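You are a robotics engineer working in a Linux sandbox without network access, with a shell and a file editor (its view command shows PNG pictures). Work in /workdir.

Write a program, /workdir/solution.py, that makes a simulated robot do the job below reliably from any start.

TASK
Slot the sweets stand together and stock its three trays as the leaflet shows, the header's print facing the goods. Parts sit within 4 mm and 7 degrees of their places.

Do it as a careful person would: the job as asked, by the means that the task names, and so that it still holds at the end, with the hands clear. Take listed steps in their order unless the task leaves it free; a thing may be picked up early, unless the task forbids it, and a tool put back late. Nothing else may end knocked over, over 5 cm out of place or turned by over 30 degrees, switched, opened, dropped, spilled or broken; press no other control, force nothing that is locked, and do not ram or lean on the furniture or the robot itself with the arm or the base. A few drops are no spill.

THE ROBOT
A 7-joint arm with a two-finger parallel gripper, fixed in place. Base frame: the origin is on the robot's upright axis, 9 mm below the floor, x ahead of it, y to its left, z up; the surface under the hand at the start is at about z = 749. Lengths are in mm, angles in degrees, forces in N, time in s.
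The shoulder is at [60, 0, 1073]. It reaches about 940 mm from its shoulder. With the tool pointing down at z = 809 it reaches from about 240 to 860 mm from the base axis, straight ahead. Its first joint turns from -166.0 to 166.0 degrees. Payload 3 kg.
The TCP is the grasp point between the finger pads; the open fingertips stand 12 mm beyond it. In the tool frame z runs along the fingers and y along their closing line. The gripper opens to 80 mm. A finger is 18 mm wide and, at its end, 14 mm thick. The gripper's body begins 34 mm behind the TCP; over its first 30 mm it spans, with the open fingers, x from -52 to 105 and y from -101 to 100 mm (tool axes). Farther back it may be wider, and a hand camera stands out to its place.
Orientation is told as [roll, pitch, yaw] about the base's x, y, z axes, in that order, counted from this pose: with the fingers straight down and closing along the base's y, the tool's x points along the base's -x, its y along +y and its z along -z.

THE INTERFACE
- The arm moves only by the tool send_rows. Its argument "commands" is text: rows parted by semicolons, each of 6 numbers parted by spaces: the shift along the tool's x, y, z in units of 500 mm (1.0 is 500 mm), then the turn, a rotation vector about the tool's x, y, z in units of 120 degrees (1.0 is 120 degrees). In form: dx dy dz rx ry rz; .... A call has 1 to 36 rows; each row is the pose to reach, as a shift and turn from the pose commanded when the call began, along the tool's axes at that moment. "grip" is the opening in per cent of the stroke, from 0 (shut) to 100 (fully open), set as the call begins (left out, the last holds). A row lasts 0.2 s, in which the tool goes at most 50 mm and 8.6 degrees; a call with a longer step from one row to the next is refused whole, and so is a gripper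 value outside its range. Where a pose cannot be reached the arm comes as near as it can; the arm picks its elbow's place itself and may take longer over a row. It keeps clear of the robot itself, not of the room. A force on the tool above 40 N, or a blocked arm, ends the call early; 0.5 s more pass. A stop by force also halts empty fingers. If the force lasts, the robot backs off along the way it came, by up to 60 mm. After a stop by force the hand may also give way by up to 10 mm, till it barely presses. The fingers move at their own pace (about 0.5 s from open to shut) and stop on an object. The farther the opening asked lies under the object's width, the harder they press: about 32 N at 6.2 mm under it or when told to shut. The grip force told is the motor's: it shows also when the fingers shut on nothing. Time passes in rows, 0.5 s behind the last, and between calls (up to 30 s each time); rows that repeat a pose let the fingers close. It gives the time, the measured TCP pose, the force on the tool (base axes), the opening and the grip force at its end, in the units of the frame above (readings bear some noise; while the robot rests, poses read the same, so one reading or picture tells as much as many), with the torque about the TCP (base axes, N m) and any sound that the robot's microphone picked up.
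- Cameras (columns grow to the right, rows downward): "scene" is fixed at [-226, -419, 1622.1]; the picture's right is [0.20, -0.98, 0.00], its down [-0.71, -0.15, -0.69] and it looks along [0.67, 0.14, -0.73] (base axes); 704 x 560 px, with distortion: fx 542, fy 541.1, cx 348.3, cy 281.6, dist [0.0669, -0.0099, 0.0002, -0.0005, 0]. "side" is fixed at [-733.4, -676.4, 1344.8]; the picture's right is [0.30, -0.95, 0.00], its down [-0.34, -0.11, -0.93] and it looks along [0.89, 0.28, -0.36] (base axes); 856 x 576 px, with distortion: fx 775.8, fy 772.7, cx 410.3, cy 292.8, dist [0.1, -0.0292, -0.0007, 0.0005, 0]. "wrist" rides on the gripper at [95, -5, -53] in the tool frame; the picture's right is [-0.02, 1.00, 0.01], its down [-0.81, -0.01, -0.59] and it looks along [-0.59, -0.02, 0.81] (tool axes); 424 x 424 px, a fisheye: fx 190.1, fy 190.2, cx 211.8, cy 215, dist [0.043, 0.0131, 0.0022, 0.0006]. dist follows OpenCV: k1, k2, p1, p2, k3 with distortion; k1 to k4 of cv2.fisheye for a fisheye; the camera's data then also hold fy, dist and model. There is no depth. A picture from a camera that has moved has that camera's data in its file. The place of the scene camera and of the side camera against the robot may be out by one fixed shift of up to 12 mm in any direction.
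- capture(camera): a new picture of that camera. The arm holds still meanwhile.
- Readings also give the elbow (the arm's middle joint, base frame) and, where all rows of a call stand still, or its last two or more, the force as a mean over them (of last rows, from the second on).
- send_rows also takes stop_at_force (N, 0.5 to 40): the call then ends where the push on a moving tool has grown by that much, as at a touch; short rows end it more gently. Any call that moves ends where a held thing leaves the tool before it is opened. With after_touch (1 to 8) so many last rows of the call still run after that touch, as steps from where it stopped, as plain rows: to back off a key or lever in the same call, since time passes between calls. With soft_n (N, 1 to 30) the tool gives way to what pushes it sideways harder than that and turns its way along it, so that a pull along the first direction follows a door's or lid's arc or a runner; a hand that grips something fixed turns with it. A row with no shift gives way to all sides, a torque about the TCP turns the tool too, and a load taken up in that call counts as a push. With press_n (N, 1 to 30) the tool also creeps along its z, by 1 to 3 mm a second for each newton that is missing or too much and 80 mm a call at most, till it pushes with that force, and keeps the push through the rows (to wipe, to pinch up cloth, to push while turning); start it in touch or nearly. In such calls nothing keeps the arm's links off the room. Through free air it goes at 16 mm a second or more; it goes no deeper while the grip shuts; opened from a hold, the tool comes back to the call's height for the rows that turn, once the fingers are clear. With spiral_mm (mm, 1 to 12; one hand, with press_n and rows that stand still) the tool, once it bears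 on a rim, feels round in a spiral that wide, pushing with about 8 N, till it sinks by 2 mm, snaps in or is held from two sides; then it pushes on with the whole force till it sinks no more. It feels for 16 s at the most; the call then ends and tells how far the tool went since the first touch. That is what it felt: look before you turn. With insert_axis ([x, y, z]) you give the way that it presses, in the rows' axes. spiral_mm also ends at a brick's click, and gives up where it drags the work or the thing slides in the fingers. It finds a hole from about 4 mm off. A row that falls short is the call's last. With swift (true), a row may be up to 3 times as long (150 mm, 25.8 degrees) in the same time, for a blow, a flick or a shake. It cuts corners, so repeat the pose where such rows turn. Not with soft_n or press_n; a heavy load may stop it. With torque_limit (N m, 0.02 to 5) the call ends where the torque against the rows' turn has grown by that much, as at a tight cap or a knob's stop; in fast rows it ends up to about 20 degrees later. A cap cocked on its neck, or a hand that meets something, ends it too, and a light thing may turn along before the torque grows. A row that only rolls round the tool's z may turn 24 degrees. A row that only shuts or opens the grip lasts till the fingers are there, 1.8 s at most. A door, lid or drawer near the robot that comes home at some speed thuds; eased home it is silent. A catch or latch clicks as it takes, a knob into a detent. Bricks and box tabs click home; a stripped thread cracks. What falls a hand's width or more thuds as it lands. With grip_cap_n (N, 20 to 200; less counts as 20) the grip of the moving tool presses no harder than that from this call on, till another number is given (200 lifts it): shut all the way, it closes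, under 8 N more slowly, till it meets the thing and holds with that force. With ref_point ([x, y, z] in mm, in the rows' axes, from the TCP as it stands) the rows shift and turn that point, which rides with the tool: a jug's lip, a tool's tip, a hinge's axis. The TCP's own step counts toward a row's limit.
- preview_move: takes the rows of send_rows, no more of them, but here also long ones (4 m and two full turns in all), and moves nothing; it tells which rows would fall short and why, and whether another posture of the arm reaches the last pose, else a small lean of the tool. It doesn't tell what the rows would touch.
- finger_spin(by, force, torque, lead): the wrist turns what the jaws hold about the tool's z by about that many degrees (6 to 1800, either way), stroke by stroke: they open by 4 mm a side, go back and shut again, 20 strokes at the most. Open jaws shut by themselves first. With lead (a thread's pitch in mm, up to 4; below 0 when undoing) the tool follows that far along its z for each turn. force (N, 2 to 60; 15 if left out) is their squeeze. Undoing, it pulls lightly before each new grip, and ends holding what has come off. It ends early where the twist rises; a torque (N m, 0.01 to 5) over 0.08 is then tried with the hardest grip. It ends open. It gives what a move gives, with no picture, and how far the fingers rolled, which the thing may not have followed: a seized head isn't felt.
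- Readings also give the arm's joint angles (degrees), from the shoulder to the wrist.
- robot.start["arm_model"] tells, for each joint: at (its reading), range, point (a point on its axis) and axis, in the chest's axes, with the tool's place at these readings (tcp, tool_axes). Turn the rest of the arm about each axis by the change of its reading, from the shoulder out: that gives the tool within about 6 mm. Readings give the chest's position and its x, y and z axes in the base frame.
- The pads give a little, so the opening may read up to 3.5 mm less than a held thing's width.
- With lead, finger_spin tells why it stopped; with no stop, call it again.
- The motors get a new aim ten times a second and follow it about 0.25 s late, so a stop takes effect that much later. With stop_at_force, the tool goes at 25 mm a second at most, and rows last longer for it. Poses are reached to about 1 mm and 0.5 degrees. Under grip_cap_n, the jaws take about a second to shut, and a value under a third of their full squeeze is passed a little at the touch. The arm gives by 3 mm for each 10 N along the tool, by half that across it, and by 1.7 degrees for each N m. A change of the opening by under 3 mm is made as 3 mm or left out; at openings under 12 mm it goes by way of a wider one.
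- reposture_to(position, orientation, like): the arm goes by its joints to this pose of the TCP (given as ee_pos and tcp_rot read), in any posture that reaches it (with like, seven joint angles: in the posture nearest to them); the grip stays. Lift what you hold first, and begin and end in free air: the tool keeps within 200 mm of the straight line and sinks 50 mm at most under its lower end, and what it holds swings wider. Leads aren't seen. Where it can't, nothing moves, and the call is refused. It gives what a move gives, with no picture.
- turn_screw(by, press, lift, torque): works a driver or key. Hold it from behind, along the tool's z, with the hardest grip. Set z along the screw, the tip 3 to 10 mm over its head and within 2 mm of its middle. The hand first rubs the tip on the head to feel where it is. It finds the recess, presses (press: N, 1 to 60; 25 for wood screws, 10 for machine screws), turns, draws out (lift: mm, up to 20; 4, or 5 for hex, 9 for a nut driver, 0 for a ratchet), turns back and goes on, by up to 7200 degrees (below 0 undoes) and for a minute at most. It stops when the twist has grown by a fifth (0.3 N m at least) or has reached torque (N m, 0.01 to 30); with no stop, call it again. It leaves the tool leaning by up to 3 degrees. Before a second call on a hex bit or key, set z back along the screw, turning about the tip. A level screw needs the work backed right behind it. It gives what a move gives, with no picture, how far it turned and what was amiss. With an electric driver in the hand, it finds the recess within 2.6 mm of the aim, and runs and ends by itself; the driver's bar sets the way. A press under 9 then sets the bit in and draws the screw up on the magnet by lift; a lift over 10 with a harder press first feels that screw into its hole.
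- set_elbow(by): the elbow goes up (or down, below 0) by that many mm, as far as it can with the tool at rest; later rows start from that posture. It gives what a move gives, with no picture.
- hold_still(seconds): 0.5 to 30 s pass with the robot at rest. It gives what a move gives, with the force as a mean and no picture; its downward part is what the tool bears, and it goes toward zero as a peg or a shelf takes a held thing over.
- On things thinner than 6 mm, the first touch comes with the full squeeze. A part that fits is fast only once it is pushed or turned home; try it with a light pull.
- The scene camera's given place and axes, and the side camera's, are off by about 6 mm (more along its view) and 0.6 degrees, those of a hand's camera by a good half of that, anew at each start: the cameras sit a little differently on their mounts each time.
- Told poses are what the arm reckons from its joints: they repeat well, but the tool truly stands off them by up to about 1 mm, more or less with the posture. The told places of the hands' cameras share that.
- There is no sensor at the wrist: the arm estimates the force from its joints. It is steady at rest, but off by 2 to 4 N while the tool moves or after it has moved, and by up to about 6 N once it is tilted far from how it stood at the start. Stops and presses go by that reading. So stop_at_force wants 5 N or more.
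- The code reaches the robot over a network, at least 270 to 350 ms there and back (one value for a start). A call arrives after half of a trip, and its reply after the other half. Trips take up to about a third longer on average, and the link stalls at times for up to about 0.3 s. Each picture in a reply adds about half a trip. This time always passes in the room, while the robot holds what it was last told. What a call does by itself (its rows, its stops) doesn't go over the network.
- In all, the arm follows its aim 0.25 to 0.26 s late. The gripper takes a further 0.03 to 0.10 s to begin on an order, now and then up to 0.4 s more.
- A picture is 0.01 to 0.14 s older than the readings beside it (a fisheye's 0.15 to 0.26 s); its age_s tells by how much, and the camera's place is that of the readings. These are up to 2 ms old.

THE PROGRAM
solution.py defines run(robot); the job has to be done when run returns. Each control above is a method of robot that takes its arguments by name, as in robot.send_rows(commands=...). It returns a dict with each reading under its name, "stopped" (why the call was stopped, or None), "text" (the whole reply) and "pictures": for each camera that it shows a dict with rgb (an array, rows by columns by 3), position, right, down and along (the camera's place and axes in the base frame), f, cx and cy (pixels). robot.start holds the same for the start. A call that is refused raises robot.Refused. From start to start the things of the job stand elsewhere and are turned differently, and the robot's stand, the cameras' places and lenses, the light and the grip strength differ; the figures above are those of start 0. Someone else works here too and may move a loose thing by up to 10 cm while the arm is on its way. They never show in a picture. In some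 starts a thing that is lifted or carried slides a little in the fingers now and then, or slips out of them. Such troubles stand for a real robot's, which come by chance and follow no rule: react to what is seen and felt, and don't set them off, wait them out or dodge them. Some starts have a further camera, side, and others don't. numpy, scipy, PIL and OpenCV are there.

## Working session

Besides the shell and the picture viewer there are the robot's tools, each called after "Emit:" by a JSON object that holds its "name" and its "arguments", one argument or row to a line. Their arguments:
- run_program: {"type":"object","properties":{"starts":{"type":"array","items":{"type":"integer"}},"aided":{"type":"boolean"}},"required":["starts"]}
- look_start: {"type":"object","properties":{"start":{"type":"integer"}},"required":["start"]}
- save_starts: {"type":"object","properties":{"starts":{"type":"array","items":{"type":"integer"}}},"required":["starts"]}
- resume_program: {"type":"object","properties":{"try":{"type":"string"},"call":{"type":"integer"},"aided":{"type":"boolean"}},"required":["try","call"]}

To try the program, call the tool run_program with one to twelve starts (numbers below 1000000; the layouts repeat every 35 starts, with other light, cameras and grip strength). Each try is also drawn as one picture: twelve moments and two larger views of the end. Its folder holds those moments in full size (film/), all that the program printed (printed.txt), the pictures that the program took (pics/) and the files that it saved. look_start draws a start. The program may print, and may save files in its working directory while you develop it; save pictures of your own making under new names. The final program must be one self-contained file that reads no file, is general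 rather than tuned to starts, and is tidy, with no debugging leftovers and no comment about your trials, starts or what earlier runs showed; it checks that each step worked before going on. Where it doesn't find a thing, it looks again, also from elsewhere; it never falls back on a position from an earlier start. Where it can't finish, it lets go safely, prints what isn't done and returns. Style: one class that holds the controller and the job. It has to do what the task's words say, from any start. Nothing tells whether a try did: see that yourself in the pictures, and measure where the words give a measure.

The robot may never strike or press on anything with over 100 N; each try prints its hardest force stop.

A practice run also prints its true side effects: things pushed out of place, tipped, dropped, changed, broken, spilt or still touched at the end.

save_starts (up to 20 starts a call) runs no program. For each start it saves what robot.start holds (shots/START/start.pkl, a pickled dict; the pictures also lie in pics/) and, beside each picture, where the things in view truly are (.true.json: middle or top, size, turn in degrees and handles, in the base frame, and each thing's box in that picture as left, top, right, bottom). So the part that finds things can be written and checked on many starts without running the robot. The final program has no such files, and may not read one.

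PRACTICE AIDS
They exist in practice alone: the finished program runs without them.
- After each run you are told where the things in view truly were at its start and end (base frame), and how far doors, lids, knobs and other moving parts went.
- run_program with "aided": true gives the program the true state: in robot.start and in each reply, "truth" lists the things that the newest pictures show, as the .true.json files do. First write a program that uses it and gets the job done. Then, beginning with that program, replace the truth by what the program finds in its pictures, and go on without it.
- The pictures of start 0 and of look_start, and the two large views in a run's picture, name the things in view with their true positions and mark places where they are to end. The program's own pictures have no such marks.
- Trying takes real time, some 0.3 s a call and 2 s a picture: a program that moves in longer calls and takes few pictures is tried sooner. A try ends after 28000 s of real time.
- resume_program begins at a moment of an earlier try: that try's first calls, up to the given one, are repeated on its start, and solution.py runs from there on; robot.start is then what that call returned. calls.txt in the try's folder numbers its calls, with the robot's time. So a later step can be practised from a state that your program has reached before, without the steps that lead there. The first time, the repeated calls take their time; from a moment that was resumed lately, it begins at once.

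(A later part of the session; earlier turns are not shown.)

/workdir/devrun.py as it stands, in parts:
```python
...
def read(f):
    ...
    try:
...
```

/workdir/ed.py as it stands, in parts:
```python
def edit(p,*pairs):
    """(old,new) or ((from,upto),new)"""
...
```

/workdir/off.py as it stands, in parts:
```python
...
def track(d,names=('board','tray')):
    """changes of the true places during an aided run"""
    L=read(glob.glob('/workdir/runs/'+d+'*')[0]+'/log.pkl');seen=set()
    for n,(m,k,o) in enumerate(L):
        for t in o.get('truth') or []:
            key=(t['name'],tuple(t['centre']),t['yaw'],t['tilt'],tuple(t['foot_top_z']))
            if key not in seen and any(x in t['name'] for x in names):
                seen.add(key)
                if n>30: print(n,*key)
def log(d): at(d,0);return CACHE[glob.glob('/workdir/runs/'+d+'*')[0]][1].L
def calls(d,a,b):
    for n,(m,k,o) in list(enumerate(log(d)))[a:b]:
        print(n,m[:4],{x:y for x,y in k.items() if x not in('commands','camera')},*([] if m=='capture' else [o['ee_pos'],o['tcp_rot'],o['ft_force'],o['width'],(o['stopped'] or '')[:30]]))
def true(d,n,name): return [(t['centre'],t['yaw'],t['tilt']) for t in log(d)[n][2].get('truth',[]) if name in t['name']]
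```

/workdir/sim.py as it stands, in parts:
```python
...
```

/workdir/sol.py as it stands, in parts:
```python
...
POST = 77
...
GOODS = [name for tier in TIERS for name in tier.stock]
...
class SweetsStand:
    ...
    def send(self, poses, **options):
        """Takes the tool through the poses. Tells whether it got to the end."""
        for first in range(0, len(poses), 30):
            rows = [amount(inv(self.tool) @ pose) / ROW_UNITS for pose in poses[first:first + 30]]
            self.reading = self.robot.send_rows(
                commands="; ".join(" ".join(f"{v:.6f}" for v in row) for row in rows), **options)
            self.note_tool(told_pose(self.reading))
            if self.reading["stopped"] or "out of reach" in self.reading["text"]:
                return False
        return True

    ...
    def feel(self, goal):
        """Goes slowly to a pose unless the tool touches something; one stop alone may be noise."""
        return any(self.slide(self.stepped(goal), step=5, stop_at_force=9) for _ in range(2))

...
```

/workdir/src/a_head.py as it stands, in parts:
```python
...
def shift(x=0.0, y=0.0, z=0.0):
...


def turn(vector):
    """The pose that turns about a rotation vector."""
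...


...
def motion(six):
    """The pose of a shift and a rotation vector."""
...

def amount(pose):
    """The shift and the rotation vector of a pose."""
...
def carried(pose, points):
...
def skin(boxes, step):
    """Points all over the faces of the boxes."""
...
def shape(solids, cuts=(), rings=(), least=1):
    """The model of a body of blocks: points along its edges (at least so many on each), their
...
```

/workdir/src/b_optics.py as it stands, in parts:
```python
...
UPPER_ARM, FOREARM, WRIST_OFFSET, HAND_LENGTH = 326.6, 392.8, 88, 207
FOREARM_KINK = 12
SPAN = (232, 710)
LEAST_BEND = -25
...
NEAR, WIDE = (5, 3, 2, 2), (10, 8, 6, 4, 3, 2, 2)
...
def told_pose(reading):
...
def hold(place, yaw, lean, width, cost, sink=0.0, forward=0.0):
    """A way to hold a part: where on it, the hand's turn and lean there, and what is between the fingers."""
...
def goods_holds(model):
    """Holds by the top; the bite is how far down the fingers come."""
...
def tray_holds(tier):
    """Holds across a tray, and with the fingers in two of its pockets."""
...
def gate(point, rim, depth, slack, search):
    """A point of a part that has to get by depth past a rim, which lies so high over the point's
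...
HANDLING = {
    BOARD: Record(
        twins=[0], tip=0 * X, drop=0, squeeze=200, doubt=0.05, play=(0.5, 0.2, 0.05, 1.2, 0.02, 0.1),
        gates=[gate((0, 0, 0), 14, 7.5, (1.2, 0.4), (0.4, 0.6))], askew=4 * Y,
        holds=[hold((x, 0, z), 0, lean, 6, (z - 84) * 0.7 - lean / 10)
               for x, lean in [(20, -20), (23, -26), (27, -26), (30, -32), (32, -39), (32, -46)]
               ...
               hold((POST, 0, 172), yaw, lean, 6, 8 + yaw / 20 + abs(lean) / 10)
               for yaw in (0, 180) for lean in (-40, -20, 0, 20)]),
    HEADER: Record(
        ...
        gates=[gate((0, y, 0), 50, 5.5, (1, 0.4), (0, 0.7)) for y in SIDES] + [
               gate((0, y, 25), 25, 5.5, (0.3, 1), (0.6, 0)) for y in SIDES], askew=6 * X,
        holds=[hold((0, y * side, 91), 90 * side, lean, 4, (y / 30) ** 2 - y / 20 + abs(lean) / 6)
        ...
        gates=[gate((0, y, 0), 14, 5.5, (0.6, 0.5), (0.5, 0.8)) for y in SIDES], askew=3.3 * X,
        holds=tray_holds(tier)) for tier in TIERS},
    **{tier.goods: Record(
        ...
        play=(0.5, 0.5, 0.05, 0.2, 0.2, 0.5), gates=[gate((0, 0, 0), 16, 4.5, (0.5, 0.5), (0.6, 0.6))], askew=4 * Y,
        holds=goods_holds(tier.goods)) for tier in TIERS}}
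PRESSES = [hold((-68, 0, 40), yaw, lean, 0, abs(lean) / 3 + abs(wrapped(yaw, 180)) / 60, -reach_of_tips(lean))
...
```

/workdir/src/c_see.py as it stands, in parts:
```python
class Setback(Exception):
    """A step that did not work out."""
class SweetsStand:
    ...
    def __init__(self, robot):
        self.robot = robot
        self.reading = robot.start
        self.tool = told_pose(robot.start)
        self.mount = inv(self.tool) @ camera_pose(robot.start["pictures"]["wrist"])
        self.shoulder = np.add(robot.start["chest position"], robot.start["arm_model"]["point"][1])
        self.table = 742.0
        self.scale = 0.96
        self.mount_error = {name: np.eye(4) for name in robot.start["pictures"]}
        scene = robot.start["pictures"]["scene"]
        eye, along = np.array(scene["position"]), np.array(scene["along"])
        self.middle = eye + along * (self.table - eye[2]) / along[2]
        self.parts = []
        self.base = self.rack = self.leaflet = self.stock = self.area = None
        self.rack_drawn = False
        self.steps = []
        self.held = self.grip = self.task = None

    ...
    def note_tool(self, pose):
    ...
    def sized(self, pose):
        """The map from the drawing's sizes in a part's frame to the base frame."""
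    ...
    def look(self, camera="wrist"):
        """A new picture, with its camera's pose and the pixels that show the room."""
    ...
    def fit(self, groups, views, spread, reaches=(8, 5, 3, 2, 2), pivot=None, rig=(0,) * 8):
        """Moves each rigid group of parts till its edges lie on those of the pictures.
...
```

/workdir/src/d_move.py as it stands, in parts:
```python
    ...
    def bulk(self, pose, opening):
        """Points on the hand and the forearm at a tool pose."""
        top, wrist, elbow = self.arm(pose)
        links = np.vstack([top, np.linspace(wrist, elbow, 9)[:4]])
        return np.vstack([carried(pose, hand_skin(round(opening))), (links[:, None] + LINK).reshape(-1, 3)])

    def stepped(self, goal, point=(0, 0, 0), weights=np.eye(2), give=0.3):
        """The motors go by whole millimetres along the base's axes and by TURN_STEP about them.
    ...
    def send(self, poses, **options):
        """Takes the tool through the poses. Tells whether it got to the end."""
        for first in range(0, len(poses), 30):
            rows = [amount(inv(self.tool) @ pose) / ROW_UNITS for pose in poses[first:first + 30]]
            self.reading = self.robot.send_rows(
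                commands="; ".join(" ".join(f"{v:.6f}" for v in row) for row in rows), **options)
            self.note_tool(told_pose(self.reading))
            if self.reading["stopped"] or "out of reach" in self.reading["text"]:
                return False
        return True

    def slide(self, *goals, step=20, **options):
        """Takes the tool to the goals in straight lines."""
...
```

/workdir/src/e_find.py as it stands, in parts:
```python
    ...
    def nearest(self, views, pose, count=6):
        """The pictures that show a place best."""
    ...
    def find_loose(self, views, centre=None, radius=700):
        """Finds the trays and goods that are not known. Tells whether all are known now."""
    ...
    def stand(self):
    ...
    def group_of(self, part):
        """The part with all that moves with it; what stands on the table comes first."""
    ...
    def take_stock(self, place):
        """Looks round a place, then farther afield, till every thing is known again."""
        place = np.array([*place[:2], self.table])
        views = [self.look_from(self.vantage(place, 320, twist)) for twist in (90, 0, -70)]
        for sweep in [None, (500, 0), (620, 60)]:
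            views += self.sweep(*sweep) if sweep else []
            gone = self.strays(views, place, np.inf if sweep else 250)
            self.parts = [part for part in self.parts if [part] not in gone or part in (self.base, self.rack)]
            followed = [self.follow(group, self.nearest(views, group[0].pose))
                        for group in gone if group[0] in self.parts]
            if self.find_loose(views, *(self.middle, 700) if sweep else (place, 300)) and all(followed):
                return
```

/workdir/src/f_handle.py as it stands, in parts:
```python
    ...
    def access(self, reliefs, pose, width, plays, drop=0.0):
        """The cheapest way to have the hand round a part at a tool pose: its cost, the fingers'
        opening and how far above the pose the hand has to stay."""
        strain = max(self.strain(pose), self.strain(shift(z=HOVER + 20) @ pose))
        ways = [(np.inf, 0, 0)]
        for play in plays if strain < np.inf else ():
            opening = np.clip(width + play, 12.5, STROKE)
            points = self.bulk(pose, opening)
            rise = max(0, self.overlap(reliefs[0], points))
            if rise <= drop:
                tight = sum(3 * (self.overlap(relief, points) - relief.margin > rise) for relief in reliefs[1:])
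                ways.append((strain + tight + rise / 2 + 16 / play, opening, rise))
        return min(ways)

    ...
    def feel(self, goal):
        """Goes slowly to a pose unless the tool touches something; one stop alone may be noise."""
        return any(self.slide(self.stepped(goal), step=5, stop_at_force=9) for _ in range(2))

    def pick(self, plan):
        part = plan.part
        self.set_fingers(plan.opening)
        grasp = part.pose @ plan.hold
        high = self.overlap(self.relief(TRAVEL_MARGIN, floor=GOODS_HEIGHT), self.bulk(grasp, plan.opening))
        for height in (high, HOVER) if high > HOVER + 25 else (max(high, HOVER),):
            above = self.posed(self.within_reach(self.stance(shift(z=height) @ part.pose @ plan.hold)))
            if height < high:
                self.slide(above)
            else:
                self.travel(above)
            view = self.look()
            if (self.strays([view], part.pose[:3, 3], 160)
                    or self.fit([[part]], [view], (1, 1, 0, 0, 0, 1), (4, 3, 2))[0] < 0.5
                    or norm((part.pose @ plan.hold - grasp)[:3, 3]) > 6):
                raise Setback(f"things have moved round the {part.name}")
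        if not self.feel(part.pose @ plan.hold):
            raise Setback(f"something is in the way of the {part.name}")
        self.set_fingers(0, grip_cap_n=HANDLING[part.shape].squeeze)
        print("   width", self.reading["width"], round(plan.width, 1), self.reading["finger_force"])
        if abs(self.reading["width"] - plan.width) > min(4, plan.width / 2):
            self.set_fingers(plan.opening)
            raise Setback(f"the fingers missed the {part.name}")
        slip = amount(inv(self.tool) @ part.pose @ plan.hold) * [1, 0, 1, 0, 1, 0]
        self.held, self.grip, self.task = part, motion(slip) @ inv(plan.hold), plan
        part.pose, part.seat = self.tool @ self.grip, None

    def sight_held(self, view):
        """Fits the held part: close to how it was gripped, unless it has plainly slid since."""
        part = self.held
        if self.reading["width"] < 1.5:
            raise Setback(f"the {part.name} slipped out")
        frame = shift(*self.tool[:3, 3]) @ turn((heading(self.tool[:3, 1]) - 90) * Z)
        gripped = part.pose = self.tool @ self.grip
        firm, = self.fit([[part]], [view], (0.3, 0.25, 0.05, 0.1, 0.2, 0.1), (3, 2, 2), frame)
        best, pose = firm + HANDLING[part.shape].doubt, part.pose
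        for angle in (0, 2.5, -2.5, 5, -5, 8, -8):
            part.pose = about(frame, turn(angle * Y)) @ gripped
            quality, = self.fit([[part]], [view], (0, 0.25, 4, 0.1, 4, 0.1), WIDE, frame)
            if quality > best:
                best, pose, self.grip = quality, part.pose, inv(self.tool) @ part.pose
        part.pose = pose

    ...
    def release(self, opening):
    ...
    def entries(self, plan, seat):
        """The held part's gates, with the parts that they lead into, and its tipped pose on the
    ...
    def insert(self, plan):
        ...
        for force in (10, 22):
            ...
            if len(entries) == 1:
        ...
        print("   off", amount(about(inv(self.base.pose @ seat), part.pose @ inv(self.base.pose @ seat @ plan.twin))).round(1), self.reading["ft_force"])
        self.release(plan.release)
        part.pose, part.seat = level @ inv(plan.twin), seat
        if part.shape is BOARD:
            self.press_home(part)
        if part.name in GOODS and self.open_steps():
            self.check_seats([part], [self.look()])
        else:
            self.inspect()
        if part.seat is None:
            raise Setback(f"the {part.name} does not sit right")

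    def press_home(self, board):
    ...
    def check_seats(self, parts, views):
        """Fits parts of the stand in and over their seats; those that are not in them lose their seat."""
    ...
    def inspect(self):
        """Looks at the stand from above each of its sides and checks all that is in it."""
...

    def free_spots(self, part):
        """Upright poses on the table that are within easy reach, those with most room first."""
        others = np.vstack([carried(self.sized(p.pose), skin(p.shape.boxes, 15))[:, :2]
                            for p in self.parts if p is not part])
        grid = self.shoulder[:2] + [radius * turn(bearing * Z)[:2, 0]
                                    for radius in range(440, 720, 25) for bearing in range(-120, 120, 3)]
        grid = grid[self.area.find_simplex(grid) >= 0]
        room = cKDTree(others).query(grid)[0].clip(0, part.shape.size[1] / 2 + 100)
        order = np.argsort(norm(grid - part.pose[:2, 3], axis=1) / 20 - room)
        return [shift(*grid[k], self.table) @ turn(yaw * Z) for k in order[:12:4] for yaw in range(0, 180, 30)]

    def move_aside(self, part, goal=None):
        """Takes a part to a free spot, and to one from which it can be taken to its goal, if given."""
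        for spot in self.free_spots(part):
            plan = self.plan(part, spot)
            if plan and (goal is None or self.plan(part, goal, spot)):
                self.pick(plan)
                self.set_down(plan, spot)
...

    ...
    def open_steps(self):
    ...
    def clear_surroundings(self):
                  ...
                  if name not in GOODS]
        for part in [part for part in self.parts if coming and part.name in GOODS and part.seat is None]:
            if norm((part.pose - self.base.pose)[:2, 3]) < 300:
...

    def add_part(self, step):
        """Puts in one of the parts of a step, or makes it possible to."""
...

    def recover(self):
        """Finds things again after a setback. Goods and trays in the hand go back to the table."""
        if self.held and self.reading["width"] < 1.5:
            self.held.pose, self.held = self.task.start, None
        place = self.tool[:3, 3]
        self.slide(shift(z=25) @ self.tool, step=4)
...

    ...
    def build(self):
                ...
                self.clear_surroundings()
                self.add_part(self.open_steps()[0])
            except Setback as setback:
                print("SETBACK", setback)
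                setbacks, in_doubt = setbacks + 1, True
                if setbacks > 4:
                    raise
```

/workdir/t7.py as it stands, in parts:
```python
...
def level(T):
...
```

View /workdir/v/a.png

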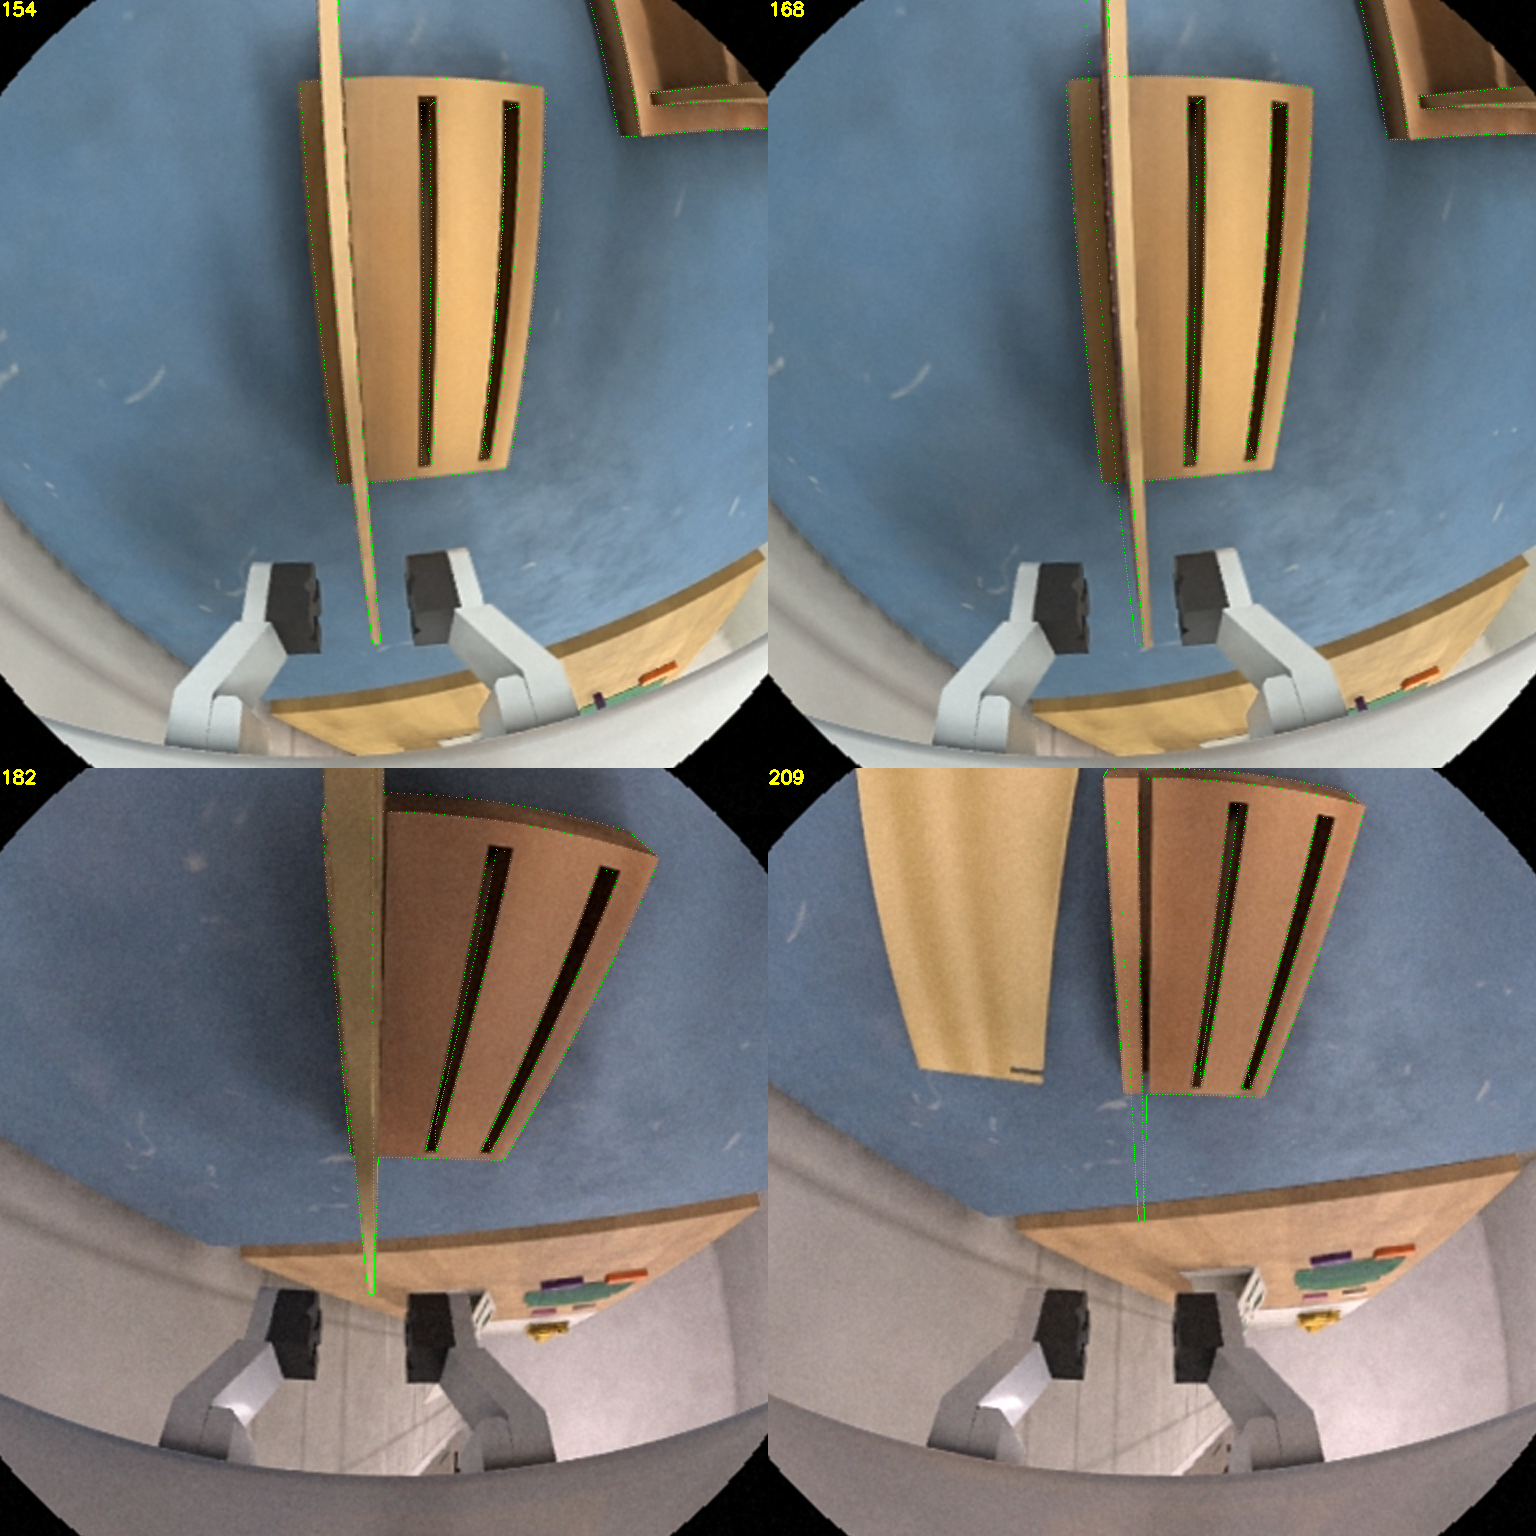

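```bash
cd /workdir
cat > t1.py <<'E'
from off import *
d,n='018_start8',430
L=log(d);T=told_pose(L[n-1][2]);rows=[np.array(r.split(),float)*ROW_UNITS for r in L[n][1]['commands'].split(';')]
print([(T@motion(r))[:3,3].round().tolist() for r in rows[::3]]);calls(d,n-2,n+1)
E
python3 t1.py; grep -v "gate.*True\|stopped in row .*: F'" runs/018_start12/out.txt | cut -c1-200 | grep -B9 "SETBACK the cherry"; grep -E "^==|plan|ASIDE|SETB|sits side|press|off" runs/018_start9/out.txt | cut -c1-150 | head -40
```

```text
[[497.0, -383.0, 873.0], [508.0, -361.0, 905.0], [522.0, -327.0, 906.0], [535.0, -293.0, 906.0], [545.0, -258.0, 906.0], [552.0, -224.0, 906.0], [557.0, -189.0, 906.0], [560.0, -155.0, 906.0], [560.0, -121.0, 906.0], [558.0, -88.0, 953.0]]
428 send {'grip': 0.0, 'grip_cap_n': 20} [496.5, -383.4, 816.0] [-0.3, -8.3, -29.9] [0.8, -1.1, 0.1] 50.0 
429 send {} [496.6, -383.4, 841.0] [-0.3, -8.3, -29.9] [0.7, 0.2, -1.3] 50.0 
430 send {} [560.6, -140.1, 906.5] [0.6, -0.5, 88.9] [0.6, -0.2, 0.5] 33.9 stopped in row 24: the held th
  !264 [0.7, 0.1, 0.6] ['mean force: [0.98, -0.3, 0.44]', 'the forearm leant on something, up to 41 N', 'hardest press of base, trunk or arm so far: 41 N', 'stops so far: 2', 'stopped in row 1: the ar
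   width 20.0 19.9 6.0
   off [-1.1  0.6 -1.1  0.2  0.2 -0.1] [1.9, -1.3, -0.7]
   sits lemon pack [1.01 0.44 0.48 0.68] [-0.6  0.1  0. ] [0.  0.1]
== cherry pack @275 t=664 cpu=81
   plan cherry pack cost 10.2 open 18/10 rise 3.6 [0.0, 0.0, 52.8, 0.0, 0.0, -90.0] [597.0, -2.0, -274.0, -0.0, 0.0, -44.0]
   width 20.0 19.9 18.3
   off [-0.5  0.4  2.2 -0.2 -0.5  0. ] [2.0, -0.7, 0.7]
   sits cherry pack [0.84 0.45 0.84 0.76] [-0.3  0.6  5.8] [ 3.8 -0.5]
SETBACK the cherry pack does not sit right
== surveyed @28 t=100 cpu=34
   plan side board cost 15.8 open 12/10 rise 0.0 [19.9, 0.0, 91.7, 0.0, -20.0, 0.0] [807.0, 73.0, -236.0, 17.0, -10.0, 61.0]
   plan mint pack cost 3.8 open 18/10 rise 0.0 [0.0, 0.0, 44.0, 0.0, 0.0, 0.0] [646.0, 39.0, -288.0, -0.0, 0.0, 6.0]
ASIDE mint pack True
== side board @47 t=155 cpu=36
   plan side board cost 13.4 open 12/10 rise 0.0 [19.9, 0.0, 83.7, 0.0, -20.0, 0.0] [771.0, 74.0, -244.0, 16.0, -12.0, 52.0]
   off [ 0.5  0.6 -0.6 -0.2  0.1  0.3] [1.4, -1.1, 8.7]
   press 2.0 [ 437.   47. -276.   -0.    0.  -24.] [ 0.1  0.1 -0.1] [-5.8, -4.9, 18.3]
   sits side board [0.99 0.61 0.72 0.64] [0.1 0.2 0. ] [-0.7 -0. ]
   plan mint pack cost 4.0 open 18/10 rise 0.0 [0.0, 0.0, 44.0, 0.0, 0.0, 0.0] [715.0, 45.0, -288.0, -0.0, 0.0, -45.0]
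ASIDE mint pack True
== side board @80 t=238 cpu=39
   plan side board cost 16.6 open 12/10 rise 0.0 [19.9, 0.0, 87.7, 0.0, -20.0, 0.0] [803.0, 72.0, -240.0, 16.0, -12.0, 53.0]
   off [ 0.2  1.4  6.2  0.1 -0.3  0.4] [5.1, 0.5, 15.7]
   press 8.0 [ 580.   69. -277.   -0.    0.  -47.] [ 0.3  0.5 13.6] [-0.7, -0.9, 3.6]
   sits side board [0.65 0.88 0.56 0.88] [-4.1 -0.   7.9] [-1.3  4.2]
   sits side board [0.97 0.58 0.72 0.6 ] [-0.   0.4 -0. ] [-0.7 -0. ]
SETBACK the side board does not sit right
   plan mint pack cost 4.0 open 18/10 rise 0.0 [0.0, 0.0, 44.0, 0.0, 0.0, 0.0] [716.0, 45.0, -288.0, -0.0, 0.0, -44.0]
ASIDE mint pack True
== side board @121 t=340 cpu=43
   plan side board cost 10.7 open 18/10 rise 0.0 [19.9, 0.0, 83.7, 0.0, -20.0, 0.0] [644.0, 64.0, -239.0, -11.0, -11.0, -41.0]
   off [-0.3  0.9  0.6  0.1 -0.2  0.2] [2.2, 0.2, 7.3]
   press 8.0 [ 578.   70. -277.   -0.    0.  -46.] [0.  0.4 0.7] [-2.2, -7.1, 17.9]
   sits side board [0.95 0.59 0.78 0.59] [-0.2  0.6  0. ] [-0.2 -0. ]
   sits side board [1.01 0.51 0.73 0.6 ] [-0.   0.4 -0. ] [-0.7 -0. ]
   plan mint pack cost 4.0 open 18/10 rise 0.0 [0.0, 0.0, 44.0, 0.0, 0.0, 0.0] [715.0, 45.0, -288.0, -0.0, 0.0, -45.0]
ASIDE mint pack True
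== white tray @154 t=415 cpu=46
   plan white tray cost 9.9 open 17/10 rise 0.0 [0.0, 0.0, 20.9, 0.0, 0.0, 0.0] [743.0, 78.0, -312.0, -0.0, 0.0, -44.0]
   off [ 1.2  2.   0.   0.   0.1 -0.6] [-0.3, 0.0, -2.2]
   plan mint pack cost 4.0 open 18/10 rise 0.0 [0.0, 0.0, 44.0, 0.0, 0.0, 0.0] [715.0, 45.0, -288.0, -0.0, 0.0, -45.0]
ASIDE mint pack True
== black tray @187 t=487 cpu=50
   plan black tray cost 4.2 open 12/10 rise 0.0 [0.0, 0.0, 15.0, 0.0, 0.0, 90.0] [630.0, 93.0, -317.0, -0.0, 0.0, 24.0]
   off [ 0.1  1.9 -0.3 -0.1 -0.2  0.1] [-0.5, 0.6, 4.3]
   plan mint pack cost 4.0 open 18/10 rise 0.0 [0.0, 0.0, 44.0, 0.0, 0.0, 0.0] [715.0, 45.0, -288.0, -0.0, 0.0, -45.0]
ASIDE mint pack True
== brown tray @220 t=563 cpu=54
   plan brown tray cost 3.7 open 18/10 rise 0.0 [0.0, 0.0, 15.0, 0.0, 0.0, 90.0] [671.0, 87.0, -317.0, -0.0, 0.0, 28.0]
```

```bash
cd /workdir && cat > t1.py <<'E'
from off import *
E=[];F=[]
for d in glob.glob('runs/01[68]_*'):
    L=read(d+'/log.pkl');T=None
    for n,(m,k,o) in enumerate(L):
        if m=='send_rows' and not o['stopped'] and k.get('stop_at_force') in (9,11) and abs(o['ft_force'][2])<3:
            rows=[np.array(r.split(),float)*ROW_UNITS for r in k['commands'].split(';')];G=T@motion(rows[-1]);A=told_pose(o)
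            (E if isinstance(k['stop_at_force'],float) else F).append(np.r_[(A-G)[:3,3],amount(A@inv(G))[3:],(G-T)[:3,3],amount(G@inv(T))[3:]])
        if 'ee_pos' in o and m!='capture': T=told_pose(o)
E=np.array(E);F=np.array(F)
for X_ in (E,F): print(len(X_),X_[:,:6].mean(0).round(2),X_[:,:6].std(0).round(2),np.percentile(abs(X_[:,:6]),95,axis=0).round(2))
for ax in (0,1,5):
    st=1 if ax<3 else .5
    print(ax,[(k,int(s.sum()),round(E[s,ax].mean(),2),round(E[s,ax].std(),2)) for k in (-2,-1,0,1,2) for s in [(E[:,6+ax]/st).round()==k] if s.any()].__repr__().replace('np.float64',''))
E
python3 t1.py
```

```text
130 [-0.    0.05  0.14  0.03 -0.01 -0.01] [0.32 0.37 0.56 0.19 0.14 0.12] [0.62 0.7  0.91 0.4  0.31 0.2 ]
243 [0.06 0.06 0.1  0.   0.   0.01] [0.4  0.4  0.53 0.12 0.12 0.11] [0.71 0.76 0.7  0.31 0.27 0.2 ]
0 [(-2, 6, (-0.02), (0.1)), (-1, 32, (0.08), (0.39)), (0, 59, (-0.04), (0.29)), (1, 26, (-0.04), (0.32)), (2, 5, (0.04), (0.24))]
1 [(-2, 5, (0.07), (0.26)), (-1, 31, (0.0), (0.33)), (0, 43, (0.01), (0.42)), (1, 25, (0.13), (0.34)), (2, 22, (0.05), (0.33))]
5 [(-1, 13, (0.04), (0.16)), (0, 111, (-0.01), (0.1)), (1, 6, (-0.1), (0.18))]
```

```bash
cd /workdir && ls runs | tail -3 && cat solution.py
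sed -n '/def plan/,/def feel/p;/def insert/,$p' src/f_handle.py | wc -l
```

```text
018_start4
018_start8
018_start9
import sys; sys.path.insert(0,'/workdir')
from devrun import *
def run(robot):
    S=begin(robot)
    sys.stdout=open('out.txt','w',buffering=1)
    try:
        S.survey();S.list_steps();S.quiet=False;S.mark('surveyed')
        S.build();S.mark('DONE')
    except Exception: print('FAILED',traceback.format_exc()[-600:])
275
```

```bash
cd /workdir && cat > t1.py <<'E'
from ed import edit
edit('src/b_optics.py',
("FOREARM_KINK = 12\n","FOREARM_KINK, FOREARM_BULGE = 12, 55\n"),
("""               for yaw in (0, 180) for lean in (-40, -20, 0, 20)]),""",
 """               for yaw in (0, 180) for lean in (-40, -20, 0, 20)] + [
               hold((POST, 0, 170), yaw, lean, 26, 12 + abs(lean) / 10)
               for yaw in (90, -90) for lean in range(-45, 46, 15)]),"""))
edit('src/d_move.py',
("""        links = np.vstack([top, np.linspace(wrist, elbow, 9)[:4]])
""","""        forearm, left = np.linspace(wrist, elbow, 9)[:5], np.cross(Z, wrist - self.shoulder)
        links = np.vstack([top, forearm, forearm + FOREARM_BULGE * left / norm(left)])
"""),
("""            self.note_tool(told_pose(self.reading))
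            if self.reading["stopped"] or""","""            self.note_tool(told_pose(self.reading))
            if self.held and (self.reading["width"] < 1.5 or "left the tool" in self.reading["text"]):
                part, self.held = self.held, None
                part.pose = self.task.start
                raise Setback(f"the {part.name} slipped out")
            if self.reading["stopped"] or"""))
edit('src/c_see.py',("        self.rack_drawn = False\n        self.steps = []\n","        self.rack_drawn = False\n        self.steps, self.moved_aside, self.thwarted = [], [], []\n"))
edit('src/f_handle.py',
("""        ways = [(np.inf, 0, 0)]
""","""        strain += sum(15 * (norm(amount(inv(other) @ pose)) < 20) for other in self.thwarted)
        ways = [(np.inf, 0, 0)]
"""),
(('        """Goes slowly to a pose unless',"    def pick"),'''        """Goes slowly to a pose unless the arm touches something; one stop by force may be noise."""
        arrived = self.slide(self.stepped(goal), step=5, stop_at_force=9)
        if not arrived and "blocked" not in self.reading["text"]:
            arrived = self.slide(self.stepped(goal), step=5, stop_at_force=9)
        if not arrived:
            self.thwarted.append(goal)
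        return arrived

'''),
("""or self.fit([[part]], [view], (1, 1, 0, 0, 0, 1), (4, 3, 2))[0] < 0.5""","""or self.fit([[part]], [view], HANDLING[part.shape].rest, NEAR)[0] < 0.5"""),
("""        part.pose, part.seat = self.tool @ self.grip, None
""","""        plan.start, part.pose, part.seat = part.pose, self.tool @ self.grip, None
"""),
("""        if self.reading["width"] < 1.5:
            raise Setback(f"the {part.name} slipped out")
""",""),
("""        self.release(plan.release)
        part.pose, part.seat = level""","""        if (part.pose - level)[2, 3] > plan.rise + 3:
            self.sight_held(self.look())
            ends = carried(self.sized(part.pose), part.shape.size * [[0.5, 0.5, 0], [-0.5, -0.5, 0]])
            print("   ends", (ends[:, 2] - level[2, 3]).round(1))
            if ends[:, 2].max() - level[2, 3] > 0.75 * entries[-1].gate.rim * self.scale:
                raise Setback(f"the {part.name} has caught on the rim")
        self.release(plan.release)
        part.pose, part.seat = level"""),
("""        if part.name in GOODS and self.open_steps():
            self.check_seats([part], [self.look()])
        else:
            self.inspect()
""","""        if part.name in GOODS and self.open_steps():
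            self.check_seats([part], [self.look()])
            if part.seat is seat:
                return
            part.pose, part.seat = self.base.pose @ seat, seat
        self.inspect()
"""),
(("    def free_spots(","    def move_aside"),'''    def free_spots(self, part):
        """Upright poses on the table with room round them, well away from the leaflet, from the
        stand and from all that lies behind the stand."""
        def ground(parts):
            return np.vstack([carried(self.sized(p.pose), skin(p.shape.boxes, 15)) - self.shoulder for p in parts])[:, :2]

        grid = np.array([radius * turn(bearing * Z)[:2, 0]
                         for radius in range(380, 720, 20) for bearing in range(-120, 120, 2)])
        grid = grid[self.area.find_simplex(self.shoulder[:2] + grid) >= 0]
        tall = np.vstack([factor * ground([self.base, self.leaflet]) for factor in (1, 1.3, 1.6)])
        room = np.minimum(cKDTree(ground(p for p in self.parts if p is not part)).query(grid)[0],
                          cKDTree(tall).query(grid)[0] - 80).clip(None, part.shape.size.max() / 2 + 90)
        grid += self.shoulder[:2]
        order = np.argsort(norm(grid - part.pose[:2, 3], axis=1) / 30 - room)
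        return [shift(*grid[k], self.table) @ turn(yaw * Z) for k in order[:12:4] for yaw in range(0, 180, 30)]

'''),
(("        for part in [part for part in self.parts if coming","    def add_part"),'''        for part in [part for part in self.parts if coming and part.name in GOODS]:
            if part not in self.moved_aside and norm((part.pose - self.base.pose)[:2, 3]) < 400:
                known, self.parts = self.parts, [self.leaflet, *self.stand(), *coming]
                plan = self.plan(part, part.pose)
                self.parts = known
                if (plan is None or plan.cost > 26) and self.move_aside(part):
                    self.moved_aside.append(part)

'''),
("""        if self.held and self.reading["width"] < 1.5:
            self.held.pose, self.held = self.task.start, None
""",""),
("""                self.add_part(self.open_steps()[0])
""","""                self.add_part(self.open_steps()[0])
                setbacks = 0
"""),
("""                setbacks, in_doubt = setbacks + 1, True
                if setbacks > 4:""","""                setbacks, in_doubt = setbacks + 1, True
                if setbacks > 3:"""))
edit('src/b_optics.py',
("gates=[gate((0, 0, 0), 14, 7.5,","rest=(1, 0.5, 0, 1.5, 0, 0.5), gates=[gate((0, 0, 0), 14, 7.5,"),
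("askew=6 * X,","askew=6 * X, rest=(0.5, 2, 0, 0, 3, 0.5),"),
("        holds=tray_holds(tier))","        rest=(1, 1, 0, 0, 0, 1), holds=tray_holds(tier))"),
("        holds=goods_holds(tier.goods))","        rest=(1, 1, 0, 0, 0, 1), holds=goods_holds(tier.goods))"))
edit('src/e_find.py',
("""            if self.find_loose(views, *(self.middle""","""            for part in self.group_of(self.rack)[1:]:
                self.fit([[part]], self.nearest(views, part.pose), HANDLING[part.shape].rest)
            if self.find_loose(views, *(self.middle"""))
E
python3 t1.py; sh build.sh; (python3 sim.py '018_start[49]' 018_start10 > /tmp/a.txt 2>&1 & python3 sim.py '018_start1[12]' 018_start8 > /tmp/b.txt 2>&1; wait); cat /tmp/a.txt /tmp/b.txt | cut -c1-300
```

```text
runs/018_start4 ok [('ASIDE rose pack', 0)]
   draw [-13. -38.   0.   0.   0.  -8.] 32.177253999690876 inf
runs/018_start9 ok [('DRAW', 0), ('ASIDE mint pack', 0)]
   draw [-31. -26.   0.   0.   0. -22.] 48.85196509384935 inf
runs/018_start10 ok [('side board', 28), ('DRAW', 0)]
   draw [  0.   0.   0.   0.   0. -16.] 45.68978049565569 inf
runs/018_start11 ok [('DRAW', 0), ('ASIDE mint pack', 0)]
runs/018_start12 ok [('ASIDE pistachio pack', 0)]
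runs/018_start8 ok [('ASIDE rose pack', 0)]
```

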